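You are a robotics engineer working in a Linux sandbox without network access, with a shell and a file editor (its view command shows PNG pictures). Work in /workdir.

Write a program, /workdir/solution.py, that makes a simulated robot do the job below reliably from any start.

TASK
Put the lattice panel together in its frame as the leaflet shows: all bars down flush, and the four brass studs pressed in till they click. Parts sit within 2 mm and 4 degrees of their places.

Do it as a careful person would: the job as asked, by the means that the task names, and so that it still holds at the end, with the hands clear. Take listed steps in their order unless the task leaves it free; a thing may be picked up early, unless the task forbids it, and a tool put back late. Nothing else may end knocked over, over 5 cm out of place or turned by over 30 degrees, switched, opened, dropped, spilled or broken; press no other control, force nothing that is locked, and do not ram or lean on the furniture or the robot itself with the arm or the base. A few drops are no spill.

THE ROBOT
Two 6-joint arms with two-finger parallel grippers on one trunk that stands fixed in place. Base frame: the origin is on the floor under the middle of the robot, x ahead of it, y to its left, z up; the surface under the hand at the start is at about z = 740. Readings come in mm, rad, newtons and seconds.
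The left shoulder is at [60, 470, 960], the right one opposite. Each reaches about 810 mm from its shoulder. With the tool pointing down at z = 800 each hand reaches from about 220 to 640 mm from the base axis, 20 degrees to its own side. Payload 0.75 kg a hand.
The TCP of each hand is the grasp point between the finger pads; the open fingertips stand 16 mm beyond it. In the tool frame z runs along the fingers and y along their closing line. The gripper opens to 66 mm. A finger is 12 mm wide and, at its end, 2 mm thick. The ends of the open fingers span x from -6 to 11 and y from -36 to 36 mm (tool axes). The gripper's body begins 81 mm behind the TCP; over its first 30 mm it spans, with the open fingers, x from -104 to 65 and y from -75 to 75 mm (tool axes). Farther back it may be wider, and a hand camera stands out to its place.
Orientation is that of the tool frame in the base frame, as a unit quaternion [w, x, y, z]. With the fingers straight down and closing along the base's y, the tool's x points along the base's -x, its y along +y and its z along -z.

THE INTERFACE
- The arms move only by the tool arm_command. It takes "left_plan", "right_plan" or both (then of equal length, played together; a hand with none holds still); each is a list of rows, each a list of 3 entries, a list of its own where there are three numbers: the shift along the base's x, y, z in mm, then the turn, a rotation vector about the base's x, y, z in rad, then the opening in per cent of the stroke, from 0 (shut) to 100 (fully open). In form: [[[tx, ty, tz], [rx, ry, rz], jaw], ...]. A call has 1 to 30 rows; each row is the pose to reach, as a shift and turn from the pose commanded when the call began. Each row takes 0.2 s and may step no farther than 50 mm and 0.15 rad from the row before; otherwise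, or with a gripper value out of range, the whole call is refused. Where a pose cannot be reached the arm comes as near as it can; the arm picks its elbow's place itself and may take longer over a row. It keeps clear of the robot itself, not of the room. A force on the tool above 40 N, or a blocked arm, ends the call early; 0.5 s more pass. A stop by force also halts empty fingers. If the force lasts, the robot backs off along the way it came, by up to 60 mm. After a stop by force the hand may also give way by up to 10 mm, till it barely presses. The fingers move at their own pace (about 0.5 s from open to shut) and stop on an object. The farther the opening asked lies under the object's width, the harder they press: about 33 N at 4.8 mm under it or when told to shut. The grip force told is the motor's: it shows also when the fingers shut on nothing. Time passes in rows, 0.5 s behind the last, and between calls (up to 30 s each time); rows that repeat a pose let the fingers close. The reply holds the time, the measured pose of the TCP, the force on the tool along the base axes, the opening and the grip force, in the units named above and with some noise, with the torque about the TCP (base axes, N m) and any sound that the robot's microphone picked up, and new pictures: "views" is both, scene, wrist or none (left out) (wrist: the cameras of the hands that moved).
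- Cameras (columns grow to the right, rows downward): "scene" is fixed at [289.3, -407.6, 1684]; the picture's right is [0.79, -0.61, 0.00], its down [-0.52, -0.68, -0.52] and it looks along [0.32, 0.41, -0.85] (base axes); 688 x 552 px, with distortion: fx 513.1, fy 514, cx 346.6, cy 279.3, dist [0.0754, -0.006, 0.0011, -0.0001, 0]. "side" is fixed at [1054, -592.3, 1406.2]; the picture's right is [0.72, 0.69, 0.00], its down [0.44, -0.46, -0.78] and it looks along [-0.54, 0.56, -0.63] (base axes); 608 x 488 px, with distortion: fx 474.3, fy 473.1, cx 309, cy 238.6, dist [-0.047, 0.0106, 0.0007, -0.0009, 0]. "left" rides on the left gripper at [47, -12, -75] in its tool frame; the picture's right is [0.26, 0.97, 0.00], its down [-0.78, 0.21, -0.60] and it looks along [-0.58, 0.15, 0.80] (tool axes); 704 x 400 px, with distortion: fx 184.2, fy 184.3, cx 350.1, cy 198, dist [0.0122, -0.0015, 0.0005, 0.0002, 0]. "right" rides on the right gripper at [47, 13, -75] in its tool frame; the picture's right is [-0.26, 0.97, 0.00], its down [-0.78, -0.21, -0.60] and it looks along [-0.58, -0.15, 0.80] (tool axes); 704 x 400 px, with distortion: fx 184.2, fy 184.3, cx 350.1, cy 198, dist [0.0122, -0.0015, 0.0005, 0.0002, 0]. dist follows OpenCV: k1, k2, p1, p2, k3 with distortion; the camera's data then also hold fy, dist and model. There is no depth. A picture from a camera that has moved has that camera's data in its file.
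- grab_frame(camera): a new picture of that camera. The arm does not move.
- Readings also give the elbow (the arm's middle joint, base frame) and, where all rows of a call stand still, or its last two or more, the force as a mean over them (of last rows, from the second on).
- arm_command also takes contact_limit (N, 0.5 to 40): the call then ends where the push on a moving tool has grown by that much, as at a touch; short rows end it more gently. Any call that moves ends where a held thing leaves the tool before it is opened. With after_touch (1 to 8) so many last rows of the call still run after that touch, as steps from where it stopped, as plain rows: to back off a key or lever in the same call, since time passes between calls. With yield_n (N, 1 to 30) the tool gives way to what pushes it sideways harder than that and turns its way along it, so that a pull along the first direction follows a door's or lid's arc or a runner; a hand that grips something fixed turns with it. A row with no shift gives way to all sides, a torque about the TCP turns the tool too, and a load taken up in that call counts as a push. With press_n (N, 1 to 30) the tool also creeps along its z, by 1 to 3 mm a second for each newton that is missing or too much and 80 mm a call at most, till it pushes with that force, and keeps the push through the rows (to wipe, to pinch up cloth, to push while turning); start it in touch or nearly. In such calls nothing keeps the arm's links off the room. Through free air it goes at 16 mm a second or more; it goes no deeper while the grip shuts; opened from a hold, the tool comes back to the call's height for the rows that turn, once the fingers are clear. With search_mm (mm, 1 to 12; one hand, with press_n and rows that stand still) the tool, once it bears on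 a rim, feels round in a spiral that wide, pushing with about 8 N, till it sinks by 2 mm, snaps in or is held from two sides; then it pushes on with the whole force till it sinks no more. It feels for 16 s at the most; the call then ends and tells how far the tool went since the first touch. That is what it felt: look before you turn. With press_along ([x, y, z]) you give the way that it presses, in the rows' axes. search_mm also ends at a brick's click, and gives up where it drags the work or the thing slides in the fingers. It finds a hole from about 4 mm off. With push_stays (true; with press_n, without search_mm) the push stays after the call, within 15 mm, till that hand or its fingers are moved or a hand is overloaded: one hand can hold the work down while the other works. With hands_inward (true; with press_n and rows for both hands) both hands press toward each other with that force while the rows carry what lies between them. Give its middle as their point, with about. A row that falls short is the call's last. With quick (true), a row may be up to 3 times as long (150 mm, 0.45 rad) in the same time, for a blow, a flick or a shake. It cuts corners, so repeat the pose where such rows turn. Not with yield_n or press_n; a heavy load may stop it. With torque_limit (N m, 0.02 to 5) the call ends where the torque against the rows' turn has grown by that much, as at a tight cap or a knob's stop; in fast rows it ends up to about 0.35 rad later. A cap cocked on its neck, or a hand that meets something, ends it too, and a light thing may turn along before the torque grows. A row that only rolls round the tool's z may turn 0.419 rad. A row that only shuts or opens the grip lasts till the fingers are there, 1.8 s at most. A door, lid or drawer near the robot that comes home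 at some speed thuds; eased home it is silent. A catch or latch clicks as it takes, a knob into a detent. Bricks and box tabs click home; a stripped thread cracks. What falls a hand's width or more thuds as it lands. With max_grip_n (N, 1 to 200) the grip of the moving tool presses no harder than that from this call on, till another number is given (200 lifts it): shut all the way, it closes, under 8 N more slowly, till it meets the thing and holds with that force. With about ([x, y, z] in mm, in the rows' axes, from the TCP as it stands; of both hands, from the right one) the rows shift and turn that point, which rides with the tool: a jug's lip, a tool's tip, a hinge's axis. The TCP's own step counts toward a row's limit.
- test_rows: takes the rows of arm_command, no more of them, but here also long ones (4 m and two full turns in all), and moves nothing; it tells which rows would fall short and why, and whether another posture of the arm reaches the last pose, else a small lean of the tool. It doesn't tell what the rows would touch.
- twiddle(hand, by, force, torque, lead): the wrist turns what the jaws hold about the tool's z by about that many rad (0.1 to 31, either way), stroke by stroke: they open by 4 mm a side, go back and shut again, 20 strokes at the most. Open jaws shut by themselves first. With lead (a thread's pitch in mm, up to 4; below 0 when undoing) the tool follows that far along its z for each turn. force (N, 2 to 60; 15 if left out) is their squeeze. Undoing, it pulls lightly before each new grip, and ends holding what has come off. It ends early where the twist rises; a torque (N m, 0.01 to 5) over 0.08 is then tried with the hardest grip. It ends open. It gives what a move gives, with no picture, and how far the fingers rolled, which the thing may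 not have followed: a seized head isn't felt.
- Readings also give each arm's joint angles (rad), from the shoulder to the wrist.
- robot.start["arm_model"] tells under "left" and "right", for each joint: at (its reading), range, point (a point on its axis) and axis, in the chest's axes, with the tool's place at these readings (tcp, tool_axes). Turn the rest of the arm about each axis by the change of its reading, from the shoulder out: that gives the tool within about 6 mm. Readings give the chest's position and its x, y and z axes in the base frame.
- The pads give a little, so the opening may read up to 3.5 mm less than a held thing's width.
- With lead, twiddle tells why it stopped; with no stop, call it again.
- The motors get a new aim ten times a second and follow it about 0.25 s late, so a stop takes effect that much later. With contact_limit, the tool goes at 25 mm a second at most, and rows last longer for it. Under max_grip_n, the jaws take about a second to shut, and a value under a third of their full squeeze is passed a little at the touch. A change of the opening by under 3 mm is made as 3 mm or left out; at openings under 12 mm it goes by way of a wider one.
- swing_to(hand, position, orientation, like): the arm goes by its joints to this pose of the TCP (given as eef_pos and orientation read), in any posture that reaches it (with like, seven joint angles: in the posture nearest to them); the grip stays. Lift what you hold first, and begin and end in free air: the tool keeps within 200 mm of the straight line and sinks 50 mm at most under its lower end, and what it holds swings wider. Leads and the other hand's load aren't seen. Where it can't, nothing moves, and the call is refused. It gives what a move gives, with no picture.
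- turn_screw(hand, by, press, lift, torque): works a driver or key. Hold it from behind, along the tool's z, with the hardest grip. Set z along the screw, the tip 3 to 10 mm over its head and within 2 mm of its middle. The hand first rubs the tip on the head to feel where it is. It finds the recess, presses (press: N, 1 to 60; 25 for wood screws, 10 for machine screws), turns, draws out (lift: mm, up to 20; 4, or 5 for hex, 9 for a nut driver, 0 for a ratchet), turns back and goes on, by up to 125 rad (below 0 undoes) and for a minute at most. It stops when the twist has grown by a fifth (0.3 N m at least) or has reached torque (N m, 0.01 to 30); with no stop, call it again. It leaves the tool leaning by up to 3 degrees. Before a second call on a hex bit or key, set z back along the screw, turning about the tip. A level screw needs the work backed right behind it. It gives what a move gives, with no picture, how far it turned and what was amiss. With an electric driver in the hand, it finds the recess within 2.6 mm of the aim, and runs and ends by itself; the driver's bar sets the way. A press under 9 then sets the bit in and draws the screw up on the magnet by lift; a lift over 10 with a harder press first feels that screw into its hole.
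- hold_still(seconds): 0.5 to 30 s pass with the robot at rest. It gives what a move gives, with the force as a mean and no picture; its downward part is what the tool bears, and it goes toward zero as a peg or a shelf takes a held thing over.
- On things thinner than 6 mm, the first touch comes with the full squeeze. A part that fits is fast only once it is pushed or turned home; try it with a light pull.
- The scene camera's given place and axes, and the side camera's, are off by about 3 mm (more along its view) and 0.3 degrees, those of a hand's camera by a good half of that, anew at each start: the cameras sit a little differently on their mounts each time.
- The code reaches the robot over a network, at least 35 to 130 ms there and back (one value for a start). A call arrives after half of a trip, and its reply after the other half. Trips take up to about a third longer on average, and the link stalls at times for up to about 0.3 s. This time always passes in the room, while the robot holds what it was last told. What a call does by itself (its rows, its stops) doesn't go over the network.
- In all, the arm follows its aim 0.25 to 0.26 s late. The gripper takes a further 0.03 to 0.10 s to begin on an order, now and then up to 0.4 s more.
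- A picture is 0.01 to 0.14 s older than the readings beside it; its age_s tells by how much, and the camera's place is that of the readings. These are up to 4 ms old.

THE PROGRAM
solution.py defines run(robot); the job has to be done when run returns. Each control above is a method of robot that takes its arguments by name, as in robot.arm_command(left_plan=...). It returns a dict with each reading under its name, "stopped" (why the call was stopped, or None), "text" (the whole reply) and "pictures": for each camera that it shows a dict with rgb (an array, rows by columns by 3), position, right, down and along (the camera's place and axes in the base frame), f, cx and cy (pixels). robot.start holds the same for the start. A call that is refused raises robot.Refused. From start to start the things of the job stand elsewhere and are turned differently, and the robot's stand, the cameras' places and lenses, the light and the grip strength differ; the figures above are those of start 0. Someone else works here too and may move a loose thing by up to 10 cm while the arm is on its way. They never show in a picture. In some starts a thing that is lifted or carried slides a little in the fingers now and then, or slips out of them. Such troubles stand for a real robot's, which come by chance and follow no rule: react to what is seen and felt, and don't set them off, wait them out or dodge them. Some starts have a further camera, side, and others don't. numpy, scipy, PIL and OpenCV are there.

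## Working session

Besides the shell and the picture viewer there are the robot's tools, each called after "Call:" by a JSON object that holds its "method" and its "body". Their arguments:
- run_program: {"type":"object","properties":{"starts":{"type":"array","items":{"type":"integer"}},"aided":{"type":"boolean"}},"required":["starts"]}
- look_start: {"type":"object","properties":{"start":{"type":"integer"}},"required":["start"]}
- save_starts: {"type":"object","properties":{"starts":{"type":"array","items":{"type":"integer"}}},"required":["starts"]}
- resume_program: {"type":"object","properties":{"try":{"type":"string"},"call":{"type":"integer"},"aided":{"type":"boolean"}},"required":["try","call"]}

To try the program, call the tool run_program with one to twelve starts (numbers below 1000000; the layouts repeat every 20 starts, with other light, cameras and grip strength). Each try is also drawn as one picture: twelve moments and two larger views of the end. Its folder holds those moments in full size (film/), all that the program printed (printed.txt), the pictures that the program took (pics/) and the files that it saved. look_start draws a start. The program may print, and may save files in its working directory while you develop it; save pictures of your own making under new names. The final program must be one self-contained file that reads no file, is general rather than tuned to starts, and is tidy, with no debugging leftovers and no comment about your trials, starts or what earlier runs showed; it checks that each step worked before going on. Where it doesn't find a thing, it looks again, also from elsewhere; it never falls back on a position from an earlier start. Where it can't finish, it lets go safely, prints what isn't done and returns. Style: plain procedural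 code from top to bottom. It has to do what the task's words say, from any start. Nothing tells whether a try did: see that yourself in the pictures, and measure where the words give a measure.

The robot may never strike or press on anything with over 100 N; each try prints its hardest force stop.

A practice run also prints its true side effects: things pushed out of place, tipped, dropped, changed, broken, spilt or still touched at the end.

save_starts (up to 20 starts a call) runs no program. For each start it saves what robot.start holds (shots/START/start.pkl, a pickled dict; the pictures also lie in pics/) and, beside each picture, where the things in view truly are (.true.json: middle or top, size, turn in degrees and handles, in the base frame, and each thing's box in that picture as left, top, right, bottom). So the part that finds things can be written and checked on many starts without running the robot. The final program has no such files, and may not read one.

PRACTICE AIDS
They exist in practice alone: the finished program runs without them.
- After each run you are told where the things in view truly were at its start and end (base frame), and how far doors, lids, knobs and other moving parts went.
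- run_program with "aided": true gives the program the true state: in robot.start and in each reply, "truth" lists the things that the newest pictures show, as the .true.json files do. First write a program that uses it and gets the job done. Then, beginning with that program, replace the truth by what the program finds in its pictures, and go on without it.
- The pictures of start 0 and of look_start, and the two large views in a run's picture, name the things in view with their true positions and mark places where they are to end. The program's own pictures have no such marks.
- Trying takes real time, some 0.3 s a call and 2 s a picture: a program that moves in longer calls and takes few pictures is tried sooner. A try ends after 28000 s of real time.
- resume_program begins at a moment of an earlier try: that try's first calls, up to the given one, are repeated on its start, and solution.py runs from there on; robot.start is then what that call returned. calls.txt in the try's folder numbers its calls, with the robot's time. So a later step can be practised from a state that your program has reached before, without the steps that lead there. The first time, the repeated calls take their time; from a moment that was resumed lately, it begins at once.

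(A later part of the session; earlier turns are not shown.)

Call:
{"method": "run_program", "body": {"starts": [152,153,154,155,156,157,158,159,160,161,162,163]}}

```text
start 152: the program ran to its end; ended at 1108 s after 590 calls; force stops 0; side effects: none; picture: runs/045_start152/film.png
truly, at the start (base frame, mm): long teak bar middle [597.0, -175.0, 752.0], turned 3.0 degrees; long teak bar middle [590.0, -217.0, 752.0], turned 2.0 degrees; long teak bar middle [603.0, -277.0, 752.0], turned 3.0 degrees; long teak bar middle [593.0, -321.0, 752.0], turned -1.0 degrees; short ash bar middle [441.0, 394.0, 752.0], turned -93.0 degrees; short ash bar middle [500.0, 379.0, 752.0], turned -83.0 degrees; short ash bar middle [569.0, 339.0, 752.0], turned -85.0 degrees; short ash bar middle [610.0, 376.0, 752.0], turned -89.0 degrees; short ash bar middle [659.0, 357.0, 752.0], turned -94.0 degrees; short ash bar middle [706.0, 419.0, 752.0], turned -93.0 degrees; brass stud middle [509.0, -380.0, 758.0], turned -90.0 degrees; brass stud middle [561.0, -380.0, 758.0], turned -90.0 degrees; brass stud middle [613.0, -380.0, 758.0], turned -90.0 degrees; brass stud middle [665.0, -380.0, 758.0], turned -90.0 degrees; tool tray middle [395.0, -700.0, 757.0], turned -90.0 degrees; pocket level middle [467.0, -700.0, 760.0], turned -87.0 degrees
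truly, at the end (base frame, mm): long teak bar middle [509.0, 40.0, 752.0], turned 90.0 degrees; long teak bar middle [551.0, 40.0, 752.0], turned 90.0 degrees; long teak bar middle [635.0, 40.0, 752.0], turned 90.0 degrees; long teak bar middle [593.0, 40.0, 752.0], turned 90.0 degrees; short ash bar middle [572.0, 145.0, 752.0], turned 0.0 degrees; short ash bar middle [572.0, 103.0, 752.0], turned 0.0 degrees; short ash bar middle [572.0, 61.0, 752.0], turned 0.0 degrees; short ash bar middle [572.0, 19.0, 752.0], turned 0.0 degrees; short ash bar middle [572.0, -23.0, 752.0], turned 180.0 degrees; short ash bar middle [572.0, -65.0, 752.0], turned 180.0 degrees; brass stud middle [461.0, -113.0, 764.0], turned -16.0 degrees; brass stud middle [683.0, -114.0, 764.0], turned -16.0 degrees; brass stud middle [462.0, 193.0, 764.0], turned 41.0 degrees; brass stud middle [684.0, 192.0, 764.0], turned 5.0 degrees
Done: all bars are flush and the four studs have clicked.

start 153: the program ran to its end; ended at 1047 s after 598 calls; force stops 1, the hardest at 40 N; side effects: none; picture: runs/045_start153/film.png
truly, at the start (base frame, mm): long teak bar middle [612.0, -179.0, 752.0], turned 0.0 degrees; long teak bar middle [582.0, -233.0, 752.0], turned -3.0 degrees; long teak bar middle [604.0, -277.0, 752.0], turned 1.0 degrees; long teak bar middle [558.0, -326.0, 752.0], turned -5.0 degrees; short ash bar middle [449.0, 370.0, 752.0], turned -87.0 degrees; short ash bar middle [513.0, 331.0, 752.0], turned -84.0 degrees; short ash bar middle [565.0, 399.0, 752.0], turned -88.0 degrees; short ash bar middle [616.0, 356.0, 752.0], turned -92.0 degrees; short ash bar middle [660.0, 354.0, 752.0], turned -89.0 degrees; short ash bar middle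 [701.0, 399.0, 752.0], turned -91.0 degrees; brass stud middle [509.0, -380.0, 758.0], turned -90.0 degrees; brass stud middle [561.0, -380.0, 758.0], turned -90.0 degrees; brass stud middle [613.0, -380.0, 758.0], turned -90.0 degrees; brass stud middle [665.0, -380.0, 758.0], turned -90.0 degrees; tool tray middle [395.0, -700.0, 757.0], turned -90.0 degrees; pocket level middle [467.0, -700.0, 760.0], turned -87.0 degrees
truly, at the end (base frame, mm): long teak bar middle [510.0, 40.0, 752.0], turned 90.0 degrees; long teak bar middle [552.0, 40.0, 752.0], turned 90.0 degrees; long teak bar middle [594.0, 40.0, 752.0], turned 90.0 degrees; long teak bar middle [636.0, 40.0, 752.0], turned 90.0 degrees; short ash bar middle [573.0, 145.0, 752.0], turned 0.0 degrees; short ash bar middle [573.0, 19.0, 752.0], turned 0.0 degrees; short ash bar middle [573.0, 103.0, 752.0], turned 0.0 degrees; short ash bar middle [573.0, 61.0, 752.0], turned 0.0 degrees; short ash bar middle [573.0, -23.0, 752.0], turned 180.0 degrees; short ash bar middle [573.0, -65.0, 752.0], turned 180.0 degrees; brass stud middle [462.0, -113.0, 764.0], turned -18.0 degrees; brass stud middle [684.0, -113.0, 764.0], turned -15.0 degrees; brass stud middle [462.0, 193.0, 764.0], turned -76.0 degrees; brass stud middle [684.0, 193.0, 764.0], turned 16.0 degrees
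Done: all bars are flush and the four studs have clicked.

start 154: the program ran to its end; ended at 981 s after 560 calls; force stops 0; side effects: none; picture: runs/045_start154/film.png
truly, at the start (base frame, mm): long teak bar middle [558.0, -176.0, 752.0], turned 4.0 degrees; long teak bar middle [635.0, -238.0, 752.0], turned -1.0 degrees; long teak bar middle [610.0, -279.0, 752.0], turned -1.0 degrees; long teak bar middle [594.0, -329.0, 752.0], turned -1.0 degrees; short ash bar middle [348.0, 281.0, 752.0], turned -128.0 degrees; short ash bar middle [466.0, 352.0, 752.0], turned -82.0 degrees; short ash bar middle [542.0, 413.0, 752.0], turned -84.0 degrees; short ash bar middle [599.0, 422.0, 752.0], turned -83.0 degrees; short ash bar middle [660.0, 374.0, 752.0], turned -94.0 degrees; short ash bar middle [723.0, 389.0, 752.0], turned -77.0 degrees; brass stud middle [509.0, -380.0, 758.0], turned -90.0 degrees; brass stud middle [561.0, -380.0, 758.0], turned -90.0 degrees; brass stud middle [613.0, -380.0, 758.0], turned -90.0 degrees; brass stud middle [665.0, -380.0, 758.0], turned -90.0 degrees; lattice frame middle [572.0, 40.0, 752.0], turned -90.0 degrees
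truly, at the end (base frame, mm): long teak bar middle [551.0, 40.0, 752.0], turned 90.0 degrees; long teak bar middle [509.0, 40.0, 752.0], turned 90.0 degrees; long teak bar middle [593.0, 40.0, 752.0], turned 90.0 degrees; long teak bar middle [635.0, 40.0, 752.0], turned 90.0 degrees; short ash bar middle [572.0, 145.0, 752.0], turned 0.0 degrees; short ash bar middle [572.0, 61.0, 752.0], turned 0.0 degrees; short ash bar middle [572.0, 103.0, 752.0], turned 0.0 degrees; short ash bar middle [572.0, 19.0, 752.0], turned 0.0 degrees; short ash bar middle [572.0, -23.0, 752.0], turned 180.0 degrees; short ash bar middle [572.0, -65.0, 752.0], turned 180.0 degrees; brass stud middle [461.0, -112.0, 764.0], turned -105.0 degrees; brass stud middle [683.0, -113.0, 764.0], turned -153.0 degrees; brass stud middle [684.0, 193.0, 764.0], turned 4.0 degrees; brass stud middle [462.0, 194.0, 764.0], turned 16.0 degrees
Done: all bars are flush and the four studs have clicked.

start 155: the program ran to its end; ended at 1067 s after 585 calls; force stops 0; side effects: none; picture: runs/045_start155/film.png
truly, at the start (base frame, mm): long teak bar middle [679.0, -187.0, 752.0], turned -3.0 degrees; long teak bar middle [589.0, -235.0, 752.0], turned -2.0 degrees; long teak bar middle [612.0, -274.0, 752.0], turned 0.0 degrees; long teak bar middle [598.0, -328.0, 752.0], turned 2.0 degrees; short ash bar middle [382.0, 284.0, 752.0], turned -81.0 degrees; short ash bar middle [521.0, 402.0, 752.0], turned -97.0 degrees; short ash bar middle [571.0, 374.0, 752.0], turned -93.0 degrees; short ash bar middle [613.0, 365.0, 752.0], turned -86.0 degrees; short ash bar middle [658.0, 374.0, 752.0], turned -89.0 degrees; short ash bar middle [711.0, 399.0, 752.0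], turned -90.0 degrees; brass stud middle [509.0, -380.0, 758.0], turned -90.0 degrees; brass stud middle [561.0, -380.0, 758.0], turned -90.0 degrees; brass stud middle [613.0, -380.0, 758.0], turned -90.0 degrees; brass stud middle [665.0, -380.0, 758.0], turned -90.0 degrees; lattice frame middle [572.0, 40.0, 752.0], turned -90.0 degrees
truly, at the end (base frame, mm): long teak bar middle [509.0, 40.0, 752.0], turned 90.0 degrees; long teak bar middle [635.0, 40.0, 752.0], turned 90.0 degrees; long teak bar middle [551.0, 40.0, 752.0], turned 90.0 degrees; long teak bar middle [593.0, 40.0, 752.0], turned 90.0 degrees; short ash bar middle [572.0, 145.0, 752.0], turned -180.0 degrees; short ash bar middle [572.0, 19.0, 752.0], turned 0.0 degrees; short ash bar middle [572.0, 61.0, 752.0], turned -180.0 degrees; short ash bar middle [572.0, 103.0, 752.0], turned 0.0 degrees; short ash bar middle [572.0, -23.0, 752.0], turned -180.0 degrees; short ash bar middle [572.0, -65.0, 752.0], turned 180.0 degrees; brass stud middle [460.0, -112.0, 764.0], turned -90.0 degrees; brass stud middle [683.0, 193.0, 764.0], turned 1.0 degrees; brass stud middle [461.0, 194.0, 764.0], turned -90.0 degrees; brass stud middle [682.0, -113.0, 764.0], turned -105.0 degrees
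Done: all bars are flush and the four studs have clicked.

start 156: the program ran to its end; ended at 1062 s after 571 calls; force stops 0; side effects: none; picture: runs/045_start156/film.png
truly, at the start (base frame, mm): long teak bar middle [635.0, -175.0, 752.0], turned 3.0 degrees; long teak bar middle [523.0, -215.0, 752.0], turned 1.0 degrees; long teak bar middle [593.0, -278.0, 752.0], turned -3.0 degrees; long teak bar middle [612.0, -325.0, 752.0], turned 3.0 degrees; short ash bar middle [435.0, 372.0, 752.0], turned -89.0 degrees; short ash bar middle [521.0, 426.0, 752.0], turned -93.0 degrees; short ash bar middle [564.0, 343.0, 752.0], turned -90.0 degrees; short ash bar middle [612.0, 359.0, 752.0], turned -92.0 degrees; short ash bar middle [660.0, 391.0, 752.0], turned -85.0 degrees; short ash bar middle [702.0, 385.0, 752.0], turned -88.0 degrees; brass stud middle [509.0, -380.0, 758.0], turned -90.0 degrees; brass stud middle [561.0, -380.0, 758.0], turned -90.0 degrees; brass stud middle [613.0, -380.0, 758.0], turned -90.0 degrees; brass stud middle [665.0, -380.0, 758.0], turned -90.0 degrees; tool tray middle [395.0, -700.0, 757.0], turned -90.0 degrees; pocket level middle [467.0, -700.0, 760.0], turned -87.0 degrees
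truly, at the end (base frame, mm): long teak bar middle [509.0, 40.0, 752.0], turned 90.0 degrees; long teak bar middle [550.0, 40.0, 752.0], turned 90.0 degrees; long teak bar middle [634.0, 40.0, 752.0], turned 90.0 degrees; long teak bar middle [592.0, 40.0, 752.0], turned 90.0 degrees; short ash bar middle [571.0, 145.0, 752.0], turned 0.0 degrees; short ash bar middle [571.0, 19.0, 752.0], turned 180.0 degrees; short ash bar middle [571.0, 61.0, 752.0], turned 0.0 degrees; short ash bar middle [571.0, 103.0, 752.0], turned 0.0 degrees; short ash bar middle [571.0, -23.0, 752.0], turned 180.0 degrees; short ash bar middle [571.0, -65.0, 752.0], turned 180.0 degrees; brass stud middle [461.0, -113.0, 764.0], turned -14.0 degrees; brass stud middle [683.0, -113.0, 764.0], turned -16.0 degrees; brass stud middle [461.0, 193.0, 764.0], turned 15.0 degrees; brass stud middle [683.0, 193.0, 764.0], turned -2.0 degrees
Done: all bars are flush and the four studs have clicked.

start 157: the program ran to its end; ended at 1195 s after 673 calls; force stops 0; side effects: none; picture: runs/045_start157/film.png
truly, at the start (base frame, mm): long teak bar middle [612.0, -182.0, 752.0], turned 1.0 degrees; long teak bar middle [519.0, -221.0, 752.0], turned -3.0 degrees; long teak bar middle [575.0, -266.0, 752.0], turned -1.0 degrees; long teak bar middle [569.0, -316.0, 752.0], turned 3.0 degrees; short ash bar middle [394.0, 284.0, 752.0], turned -102.0 degrees; short ash bar middle [506.0, 419.0, 752.0], turned -92.0 degrees; short ash bar middle [559.0, 368.0, 752.0], turned -90.0 degrees; short ash bar middle [601.0, 343.0, 752.0], turned -94.0 degrees; short ash bar middle [668.0, 376.0, 752.0], turned -92.0 degrees; short ash bar middle [762.0, 394.0, 752.0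], turned -109.0 degrees; brass stud middle [509.0, -380.0, 758.0], turned -90.0 degrees; brass stud middle [561.0, -380.0, 758.0], turned -90.0 degrees; brass stud middle [613.0, -380.0, 758.0], turned -90.0 degrees; brass stud middle [665.0, -380.0, 758.0], turned -90.0 degrees; lattice frame middle [572.0, 40.0, 752.0], turned -90.0 degrees
truly, at the end (base frame, mm): long teak bar middle [509.0, 40.0, 752.0], turned 90.0 degrees; long teak bar middle [551.0, 40.0, 752.0], turned 90.0 degrees; long teak bar middle [635.0, 40.0, 752.0], turned 90.0 degrees; long teak bar middle [593.0, 40.0, 752.0], turned 90.0 degrees; short ash bar middle [572.0, 145.0, 752.0], turned 0.0 degrees; short ash bar middle [572.0, 103.0, 752.0], turned 0.0 degrees; short ash bar middle [572.0, 61.0, 752.0], turned 0.0 degrees; short ash bar middle [572.0, 19.0, 752.0], turned 0.0 degrees; short ash bar middle [572.0, -23.0, 752.0], turned 180.0 degrees; short ash bar middle [572.0, -65.0, 752.0], turned 0.0 degrees; brass stud middle [461.0, -113.0, 764.0], turned -15.0 degrees; brass stud middle [684.0, 193.0, 764.0], turned -72.0 degrees; brass stud middle [462.0, 193.0, 764.0], turned 0.0 degrees; brass stud middle [683.0, -113.0, 764.0], turned -105.0 degrees
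Done: all bars are flush and the four studs have clicked.

start 158: the program ran to its end; ended at 1141 s after 607 calls; force stops 0; side effects: none; picture: runs/045_start158/film.png
truly, at the start (base frame, mm): long teak bar middle [613.0, -182.0, 752.0], turned -1.0 degrees; long teak bar middle [588.0, -228.0, 752.0], turned -3.0 degrees; long teak bar middle [591.0, -269.0, 752.0], turned -2.0 degrees; long teak bar middle [594.0, -326.0, 752.0], turned -5.0 degrees; short ash bar middle [381.0, 286.0, 752.0], turned -92.0 degrees; short ash bar middle [474.0, 357.0, 752.0], turned -97.0 degrees; short ash bar middle [534.0, 382.0, 752.0], turned -82.0 degrees; short ash bar middle [592.0, 338.0, 752.0], turned -96.0 degrees; short ash bar middle [638.0, 369.0, 752.0], turned -92.0 degrees; short ash bar middle [737.0, 386.0, 752.0], turned -61.0 degrees; brass stud middle [509.0, -380.0, 758.0], turned -90.0 degrees; brass stud middle [561.0, -380.0, 758.0], turned -90.0 degrees; brass stud middle [613.0, -380.0, 758.0], turned -90.0 degrees; brass stud middle [665.0, -380.0, 758.0], turned -90.0 degrees; lattice frame middle [572.0, 40.0, 752.0], turned -90.0 degrees
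truly, at the end (base frame, mm): long teak bar middle [509.0, 40.0, 752.0], turned 90.0 degrees; long teak bar middle [635.0, 40.0, 752.0], turned 90.0 degrees; long teak bar middle [593.0, 40.0, 752.0], turned 90.0 degrees; long teak bar middle [551.0, 40.0, 752.0], turned 90.0 degrees; short ash bar middle [572.0, 145.0, 752.0], turned 180.0 degrees; short ash bar middle [572.0, 103.0, 752.0], turned 180.0 degrees; short ash bar middle [572.0, 61.0, 752.0], turned 0.0 degrees; short ash bar middle [572.0, 19.0, 752.0], turned 0.0 degrees; short ash bar middle [571.0, -23.0, 752.0], turned 180.0 degrees; short ash bar middle [571.0, -65.0, 752.0], turned 180.0 degrees; brass stud middle [460.0, -112.0, 764.0], turned -31.0 degrees; brass stud middle [683.0, 193.0, 764.0], turned -17.0 degrees; brass stud middle [461.0, 194.0, 764.0], turned -62.0 degrees; brass stud middle [682.0, -113.0, 764.0], turned -30.0 degrees
Done: all bars are flush and the four studs have clicked.

start 159: the program ran to its end; ended at 1143 s after 607 calls; force stops 0; side effects: none; picture: runs/045_start159/film.png
truly, at the start (base frame, mm): long teak bar middle [685.0, -189.0, 752.0], turned -1.0 degrees; long teak bar middle [609.0, -239.0, 752.0], turned -1.0 degrees; long teak bar middle [600.0, -273.0, 752.0], turned 1.0 degrees; long teak bar middle [583.0, -320.0, 752.0], turned -4.0 degrees; short ash bar middle [362.0, 331.0, 752.0], turned -112.0 degrees; short ash bar middle [458.0, 388.0, 752.0], turned -87.0 degrees; short ash bar middle [541.0, 359.0, 752.0], turned -70.0 degrees; short ash bar middle [614.0, 388.0, 752.0], turned -89.0 degrees; short ash bar middle [654.0, 360.0, 752.0], turned -93.0 degrees; short ash bar middle [707.0, 373.0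, 752.0], turned -92.0 degrees; brass stud middle [509.0, -380.0, 758.0], turned -90.0 degrees; brass stud middle [561.0, -380.0, 758.0], turned -90.0 degrees; brass stud middle [613.0, -380.0, 758.0], turned -90.0 degrees; brass stud middle [665.0, -380.0, 758.0], turned -90.0 degrees; tool tray middle [395.0, -700.0, 757.0], turned -90.0 degrees; pocket level middle [467.0, -700.0, 760.0], turned -87.0 degrees
truly, at the end (base frame, mm): long teak bar middle [509.0, 40.0, 752.0], turned 90.0 degrees; long teak bar middle [635.0, 40.0, 752.0], turned 90.0 degrees; long teak bar middle [551.0, 40.0, 752.0], turned 90.0 degrees; long teak bar middle [593.0, 40.0, 752.0], turned 90.0 degrees; short ash bar middle [572.0, 145.0, 752.0], turned 0.0 degrees; short ash bar middle [572.0, 103.0, 752.0], turned 0.0 degrees; short ash bar middle [572.0, 19.0, 752.0], turned 0.0 degrees; short ash bar middle [572.0, 61.0, 752.0], turned 0.0 degrees; short ash bar middle [572.0, -23.0, 752.0], turned -180.0 degrees; short ash bar middle [572.0, -65.0, 752.0], turned -180.0 degrees; brass stud middle [461.0, -113.0, 764.0], turned -90.0 degrees; brass stud middle [683.0, -112.0, 764.0], turned -15.0 degrees; brass stud middle [461.0, 193.0, 764.0], turned -90.0 degrees; brass stud middle [683.0, 194.0, 764.0], turned 17.0 degrees
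Done: all bars are flush and the four studs have clicked.

start 160: the program ran to its end; ended at 1040 s after 580 calls; force stops 0; side effects: none; picture: runs/045_start160/film.png
truly, at the start (base frame, mm): long teak bar middle [702.0, -189.0, 752.0], turned 3.0 degrees; long teak bar middle [606.0, -230.0, 752.0], turned -1.0 degrees; long teak bar middle [622.0, -280.0, 752.0], turned -2.0 degrees; long teak bar middle [629.0, -328.0, 752.0], turned -4.0 degrees; short ash bar middle [369.0, 285.0, 752.0], turned -75.0 degrees; short ash bar middle [491.0, 403.0, 752.0], turned -85.0 degrees; short ash bar middle [563.0, 361.0, 752.0], turned -95.0 degrees; short ash bar middle [611.0, 411.0, 752.0], turned -93.0 degrees; short ash bar middle [656.0, 396.0, 752.0], turned -91.0 degrees; short ash bar middle [692.0, 386.0, 752.0], turned -90.0 degrees; brass stud middle [509.0, -380.0, 758.0], turned -90.0 degrees; brass stud middle [561.0, -380.0, 758.0], turned -90.0 degrees; brass stud middle [613.0, -380.0, 758.0], turned -90.0 degrees; brass stud middle [665.0, -380.0, 758.0], turned -90.0 degrees; tool tray middle [395.0, -700.0, 757.0], turned -90.0 degrees; pocket level middle [467.0, -700.0, 760.0], turned -87.0 degrees
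truly, at the end (base frame, mm): long teak bar middle [509.0, 40.0, 752.0], turned 90.0 degrees; long teak bar middle [551.0, 40.0, 752.0], turned 90.0 degrees; long teak bar middle [635.0, 39.0, 752.0], turned 90.0 degrees; long teak bar middle [593.0, 39.0, 752.0], turned 90.0 degrees; short ash bar middle [572.0, 145.0, 752.0], turned 0.0 degrees; short ash bar middle [572.0, 102.0, 752.0], turned 0.0 degrees; short ash bar middle [572.0, 18.0, 752.0], turned 0.0 degrees; short ash bar middle [572.0, 60.0, 752.0], turned 0.0 degrees; short ash bar middle [572.0, -24.0, 752.0], turned 180.0 degrees; short ash bar middle [571.0, -66.0, 752.0], turned 180.0 degrees; brass stud middle [461.0, -113.0, 764.0], turned -15.0 degrees; brass stud middle [683.0, 192.0, 764.0], turned 1.0 degrees; brass stud middle [461.0, 193.0, 764.0], turned 14.0 degrees; brass stud middle [683.0, -114.0, 764.0], turned -30.0 degrees
Done: all bars are flush and the four studs have clicked.

start 161: the program ran to its end; ended at 1120 s after 617 calls; force stops 0; side effects: none; picture: runs/045_start161/film.png
truly, at the start (base frame, mm): long teak bar middle [537.0, -182.0, 752.0], turned -2.0 degrees; long teak bar middle [616.0, -229.0, 752.0], turned -4.0 degrees; long teak bar middle [568.0, -279.0, 752.0], turned -3.0 degrees; long teak bar middle [611.0, -327.0, 752.0], turned 3.0 degrees; short ash bar middle [384.0, 338.0, 752.0], turned -121.0 degrees; short ash bar middle [512.0, 415.0, 752.0], turned -84.0 degrees; short ash bar middle [572.0, 403.0, 752.0], turned -89.0 degrees; short ash bar middle [610.0, 363.0, 752.0], turned -91.0 degrees; short ash bar middle [646.0, 366.0, 752.0], turned -88.0 degrees; short ash bar middle [710.0, 386.0, 752.0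], turned -103.0 degrees; brass stud middle [509.0, -380.0, 758.0], turned -90.0 degrees; brass stud middle [561.0, -380.0, 758.0], turned -90.0 degrees; brass stud middle [613.0, -380.0, 758.0], turned -90.0 degrees; brass stud middle [665.0, -380.0, 758.0], turned -90.0 degrees; tool tray middle [395.0, -700.0, 757.0], turned -90.0 degrees; pocket level middle [467.0, -700.0, 760.0], turned -87.0 degrees
truly, at the end (base frame, mm): long teak bar middle [551.0, 40.0, 752.0], turned 90.0 degrees; long teak bar middle [509.0, 40.0, 752.0], turned 90.0 degrees; long teak bar middle [635.0, 40.0, 752.0], turned 90.0 degrees; long teak bar middle [593.0, 40.0, 752.0], turned 90.0 degrees; short ash bar middle [572.0, 103.0, 752.0], turned 180.0 degrees; short ash bar middle [572.0, 61.0, 752.0], turned 0.0 degrees; short ash bar middle [572.0, 19.0, 752.0], turned 0.0 degrees; short ash bar middle [572.0, 145.0, 752.0], turned 0.0 degrees; short ash bar middle [572.0, -23.0, 752.0], turned 180.0 degrees; short ash bar middle [572.0, -65.0, 752.0], turned 0.0 degrees; brass stud middle [460.0, -112.0, 764.0], turned -15.0 degrees; brass stud middle [684.0, 193.0, 764.0], turned 0.0 degrees; brass stud middle [462.0, 194.0, 764.0], turned 46.0 degrees; brass stud middle [682.0, -113.0, 764.0], turned -31.0 degrees
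Done: all bars are flush and the four studs have clicked.

start 162: the program ran to its end; ended at 937 s after 389 calls; force stops 0; side effects: none; picture: runs/045_start162/film.png
truly, at the start (base frame, mm): long teak bar middle [605.0, -188.0, 752.0], turned -1.0 degrees; long teak bar middle [550.0, -237.0, 752.0], turned 0.0 degrees; long teak bar middle [612.0, -274.0, 752.0], turned 1.0 degrees; long teak bar middle [629.0, -329.0, 752.0], turned -2.0 degrees; short ash bar middle [437.0, 404.0, 752.0], turned -115.0 degrees; short ash bar middle [523.0, 422.0, 752.0], turned -94.0 degrees; short ash bar middle [564.0, 364.0, 752.0], turned -90.0 degrees; short ash bar middle [606.0, 379.0, 752.0], turned -97.0 degrees; short ash bar middle [664.0, 355.0, 752.0], turned -87.0 degrees; short ash bar middle [702.0, 376.0, 752.0], turned -89.0 degrees; brass stud middle [509.0, -380.0, 758.0], turned -90.0 degrees; brass stud middle [561.0, -380.0, 758.0], turned -90.0 degrees; brass stud middle [613.0, -380.0, 758.0], turned -90.0 degrees; brass stud middle [665.0, -380.0, 758.0], turned -90.0 degrees; lattice frame middle [572.0, 40.0, 752.0], turned -90.0 degrees
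truly, at the end (base frame, mm): long teak bar middle [508.0, 39.0, 752.0], turned 90.0 degrees; long teak bar middle [634.0, 39.0, 752.0], turned 90.0 degrees; long teak bar middle [550.0, 39.0, 752.0], turned 90.0 degrees; long teak bar middle [592.0, 39.0, 752.0], turned 90.0 degrees; short ash bar middle [571.0, 144.0, 752.0], turned 180.0 degrees; short ash bar middle [571.0, 102.0, 752.0], turned -180.0 degrees; short ash bar middle [571.0, 18.0, 752.0], turned 0.0 degrees; short ash bar middle [571.0, 60.0, 752.0], turned 0.0 degrees; short ash bar middle [597.0, 309.0, 759.0], turned -80.0 degrees; short ash bar middle [702.0, 376.0, 752.0], turned -89.0 degrees; brass stud middle [509.0, -380.0, 758.0], turned -90.0 degrees; brass stud middle [561.0, -380.0, 758.0], turned -90.0 degrees; brass stud middle [613.0, -380.0, 758.0], turned -90.0 degrees; brass stud middle [665.0, -380.0, 758.0], turned -90.0 degrees
Not done: 0 long bars, 2 short bars and 4 studs are not home.

start 163: the program ran to its end; ended at 1110 s after 620 calls; force stops 0; side effects: none; picture: runs/045_start163/film.png
truly, at the start (base frame, mm): long teak bar middle [604.0, -181.0, 752.0], turned -3.0 degrees; long teak bar middle [585.0, -221.0, 752.0], turned 1.0 degrees; long teak bar middle [586.0, -265.0, 752.0], turned 0.0 degrees; long teak bar middle [620.0, -320.0, 752.0], turned 3.0 degrees; short ash bar middle [448.0, 380.0, 752.0], turned -77.0 degrees; short ash bar middle [533.0, 420.0, 752.0], turned -89.0 degrees; short ash bar middle [576.0, 347.0, 752.0], turned -91.0 degrees; short ash bar middle [612.0, 369.0, 752.0], turned -90.0 degrees; short ash bar middle [649.0, 353.0, 752.0], turned -93.0 degrees; short ash bar middle [702.0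, 376.0, 752.0], turned -89.0 degrees; brass stud middle [509.0, -380.0, 758.0], turned -90.0 degrees; brass stud middle [561.0, -380.0, 758.0], turned -90.0 degrees; brass stud middle [613.0, -380.0, 758.0], turned -90.0 degrees; brass stud middle [665.0, -380.0, 758.0], turned -90.0 degrees; lattice frame middle [572.0, 40.0, 752.0], turned -90.0 degrees
truly, at the end (base frame, mm): long teak bar middle [510.0, 40.0, 752.0], turned 90.0 degrees; long teak bar middle [552.0, 40.0, 752.0], turned 90.0 degrees; long teak bar middle [636.0, 40.0, 752.0], turned 90.0 degrees; long teak bar middle [594.0, 40.0, 752.0], turned 90.0 degrees; short ash bar middle [573.0, 103.0, 752.0], turned 0.0 degrees; short ash bar middle [573.0, 145.0, 752.0], turned 0.0 degrees; short ash bar middle [573.0, 61.0, 752.0], turned 0.0 degrees; short ash bar middle [573.0, 19.0, 752.0], turned 0.0 degrees; short ash bar middle [572.0, -23.0, 752.0], turned 180.0 degrees; short ash bar middle [572.0, -65.0, 752.0], turned 180.0 degrees; brass stud middle [462.0, -113.0, 764.0], turned -15.0 degrees; brass stud middle [684.0, -113.0, 764.0], turned -15.0 degrees; brass stud middle [462.0, 193.0, 764.0], turned -37.0 degrees; brass stud middle [684.0, 193.0, 764.0], turned -31.0 degrees
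Done: all bars are flush and the four studs have clicked.
```

```bash
cd /workdir && tail -60 runs/045_start162/trace.txt | cut -c1-260; for s in runs/045_start*; do echo $s; grep -E "took False|LOWER|NOT HOME|FAILED|AGAIN|STOPPED|STUCK|FORGET|SET ASIDE" $s/trace.txt | cut -c1-200 | head -8; done
```

```text
TAKE call 350 t 746 short [605.6 323.4 747. ] left k=1 L=70 w=28 head -166 lean -20 roll 0 strain 0.5
  look 352 l m0.63/1074 shift 0.7 4 | m0.19/176 x 0.0 y [-0.  0.] z [ 0. -0.] F [-1.8  0.8 -0.6]
  refit m0.32/154 x 7.0 y [ 0. -0.] z [-0.5 22.9]
  FORGET sh(606,323,-76 Z747 PITCH 0 ROLL 90 m0.19)
  took False 33.9
SURVEY call 352 - 354 missing [0, 0, 0] gone  new sh(606,323,-76 Z747 PITCH 0 ROLL 90 m0.64)
TAKE call 354 t 766 short [605.6 323.4 747. ] left k=-1 L=70 w=28 head -166 lean -20 roll 0 strain 0.7
  look 356 l m0.66/1185 shift 0.8 3 | m0.12/120 x 0.0 y [ 0. -0.] z [-0.  0.] F [ 0.6 -0.2 -0.7]
  refit m0.41/101 x 8.9 y [ 0. -0.] z [-0.1 16.8]
  FORGET sh(606,323,-76 Z747 PITCH 0 ROLL 90 m0.12)
  took False 33.9
SURVEY call 356 - 358 missing [0, 0, 0] gone  new sh(606,324,-76 Z747 PITCH 0 ROLL 90 m0.64)
TAKE call 358 t 785 short [605.6 323.5 747. ] left k=-1 L=60 w=28 head 14 lean 30 roll 0 strain 1.3
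  look 360 l m0.45/527 shift 0.4 1 | m0.31/316 x 0.0 y [ 0. -0.] z [-0.  0.] F [-1.9  0.3 -0.9]
  refit m0.42/310 x 8.9 y [ 0. -0.] z [0.1 0.2]
  FORGET sh(606,324,-76 Z747 PITCH 0 ROLL 90 m0.31)
  took False 33.9
SURVEY call 360 - 362 missing [0, 0, 0] gone  new sh(606,324,-76 Z747 PITCH 0 ROLL 90 m0.66)
TAKE call 362 t 802 short [605.6 323.5 747. ] left k=0 L=60 w=28 head 14 lean 30 roll 0 strain 0.8
  look 364 l m0.51/633 shift 0.2 1 | m0.39/321 x 0.0 y [ 0. -0.] z [-0.  0.] F [ 0.6 -0.4  0.7]
  refit m0.39/319 x 7.9 y [ 0. -0.] z [0.1 1.1]
  FORGET sh(606,324,-76 Z747 PITCH 0 ROLL 90 m0.39)
  took False 33.9
SURVEY call 364 - 366 missing [0, 0, 0] gone  new sh(606,323,-76 Z747 PITCH 0 ROLL 90 m0.66)
TAKE call 366 t 821 short [605.5 323.5 747. ] left k=1 L=60 w=28 head 14 lean 30 roll 0 strain 0.3
  look 368 l m0.56/772 shift 0.1 2 | m0.38/338 x 0.0 y [ 0. -0.] z [-0.  0.] F [-5.8  3.1  1. ]
  refit m0.39/334 x 5.7 y [ 0. -0.] z [-0.2  0.8]
  FORGET sh(606,323,-76 Z747 PITCH 0 ROLL 90 m0.38)
  took False 33.9
SURVEY call 368 - 370 missing [0, 0, 0] gone  new sh(606,323,-76 Z747 PITCH 0 ROLL 90 m0.66)
TAKE call 370 t 840 short [605.6 323.5 747. ] left k=0 L=70 w=28 head -166 lean -20 roll 0 strain 0.6
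  look 372 l m0.63/1108 shift 0.2 1 | m0.07/147 x 0.0 y [-0.  0.] z [ 0. -0.] F [ 3.1 -0.4 -0.4]
  refit m0.43/95 x 7.7 y [ 0. -0.] z [-0.7 22.7]
  FORGET sh(606,323,-76 Z747 PITCH 0 ROLL 90 m0.07)
  took False 33.9
SURVEY call 372 - 374 missing [0, 0, 0] gone  new sh(606,324,-76 Z747 PITCH 0 ROLL 90 m0.65)
TAKE call 374 t 859 short [605.6 323.5 747. ] left k=2 L=60 w=28 head 14 lean 30 roll 0 strain 0.5
  look 376 l m0.58/925 shift 0.3 0 | m0.37/311 x 0.0 y [ 0. -0.] z [-0.  0.] F [-4.8  1.9 -1.2]
  refit m0.37/311 x 1.9 y [ 0. -0.] z [-0.2  0.4]
  FORGET sh(606,324,-76 Z747 PITCH 0 ROLL 90 m0.37)
  took False 33.9
SURVEY call 376 - 378 missing [0, 0, 0] gone  new sh(606,324,-76 Z747 PITCH 0 ROLL 90 m0.65)
TAKE call 378 t 879 short [605.6 323.5 747. ] left k=1 L=70 w=28 head -166 lean -20 roll 0 strain 0.5
  look 380 l m0.59/1148 shift 0.3 0 | m0.07/205 x 0.0 y [ 0. -0.] z [-0.  0.] F [-4.7  2.1 -1. ]
  refit m0.31/163 x 8.2 y [ 0. -0.] z [-0.4 18.7]
  FORGET sh(606,324,-76 Z747 PITCH 0 ROLL 90 m0.07)
  took False 33.9
SURVEY call 380 - 382 missing [0, 0, 0] gone  new sh(606,324,-76 Z747 PITCH 0 ROLL 90 m0.67)
TAKE call 382 t 898 short [605.5 323.6 747. ] left k=-1 L=70 w=28 head -166 lean -20 roll 0 strain 0.7
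  look 384 l m0.67/1187 shift 0.4 1 | m0.12/125 x 0.0 y [ 0. -0.] z [-0.  0.] F [ 2.5 -0.3 -0.2]
  refit m0.42/104 x 9.2 y [ 0. -0.] z [-0.2 16.7]
  FORGET sh(606,324,-76 Z747 PITCH 0 ROLL 90 m0.12)
  took False 33.9
SURVEY call 384 - 386 missing [0, 0, 0] gone  new sh(606,323,-76 Z747 PITCH 0 ROLL 90 m0.67)
TAKE call 386 t 917 short [605.6 323.4 747. ] left k=0 L=60 w=28 head -166 lean -30 roll 0 strain 1.2
  look 388 l m0.69/1087 shift 0.3 0 | m0.10/78 x 0.0 y [ 0. -0.] z [-0.  0.] F [-1.4 -0.1 -1.2]
  refit m0.43/72 x 8.3 y [ 0. -0.] z [-0.5 17.2]
  FORGET sh(606,323,-76 Z747 PITCH 0 ROLL 90 m0.10)
  took False 33.9
END call 389 t 937 cpu 237
runs/045_start152
  took False 25.1
runs/045_start153
   STOPPED call 459 stopped in row 3 (left hand): the force on the tool passed its limit at 40 N (the readings are from after the stop); the commanded pose is now the measured one
runs/045_start154
runs/045_start155
   STOPPED call 60 stopped in row 9 (right hand): the held thing left the tool; the commanded pose is now the measured one
  TRAVEL FAILED
  LOWER FAILED call 61 0.0
SET ASIDE
  FORGET lo(573,-100,-145 Z829 PITCH 1 ROLL 1 m0.75)
  FORGET lo(394,-10,90 Z753 PITCH 0 ROLL 10 m0.00)
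runs/045_start156
  took False 25.3
runs/045_start157
  DIP AGAIN -0.024
  DIP AGAIN 0.028
  LOWER FAILED call 91 13.1
SET ASIDE
  DIP AGAIN -0.024
  DIP AGAIN 0.028
runs/045_start158
  took False 25.2
  TRAVEL FAILED
   STOPPED call 487 stopped in row 4 (left hand): the held thing left the tool; the commanded pose is now the measured one
  MOVE FAILED
  took False 0.0
SET ASIDE
  FORGET st(458,-111,30)
   STOPPED call 502 stopped in row 4 (left hand): the held thing left the tool; the commanded pose is now the measured one
runs/045_start159
   STOPPED call 334 stopped in row 11 (left hand): the held thing left the tool; the commanded pose is now the measured one
  TRAVEL FAILED
  LOWER FAILED call 335 0.0
SET ASIDE
  FORGET sh(518,184,89 Z802 PITCH 0 ROLL -10 m0.81)
  FORGET sh(396,48,90 Z747 PITCH 0 ROLL 90 m0.00)
  FORGET sh(396,48,90 Z754 PITCH 0 ROLL 20 m0.00)
runs/045_start160
  took False 24.8
runs/045_start161
  FORGET sh(393,45,-90)
  took False 25.1
  DIP AGAIN -0.024
runs/045_start162
   STOPPED call 51 stopped in row 4 (right hand): the held thing left the tool; the commanded pose is now the measured one
  MOVE FAILED
  took False 0.0
SET ASIDE
  FORGET lo(548,-235,-1 Z806 PITCH 0 ROLL 0 m0.76)
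  took False 33.9
   STOPPED call 202 stopped in row 4 (left hand): the held thing left the tool; the commanded pose is now the measured one
  MOVE FAILED
runs/045_start163
  DIP AGAIN -0.024
  LOWER FAILED call 504 19.4
SET ASIDE
```

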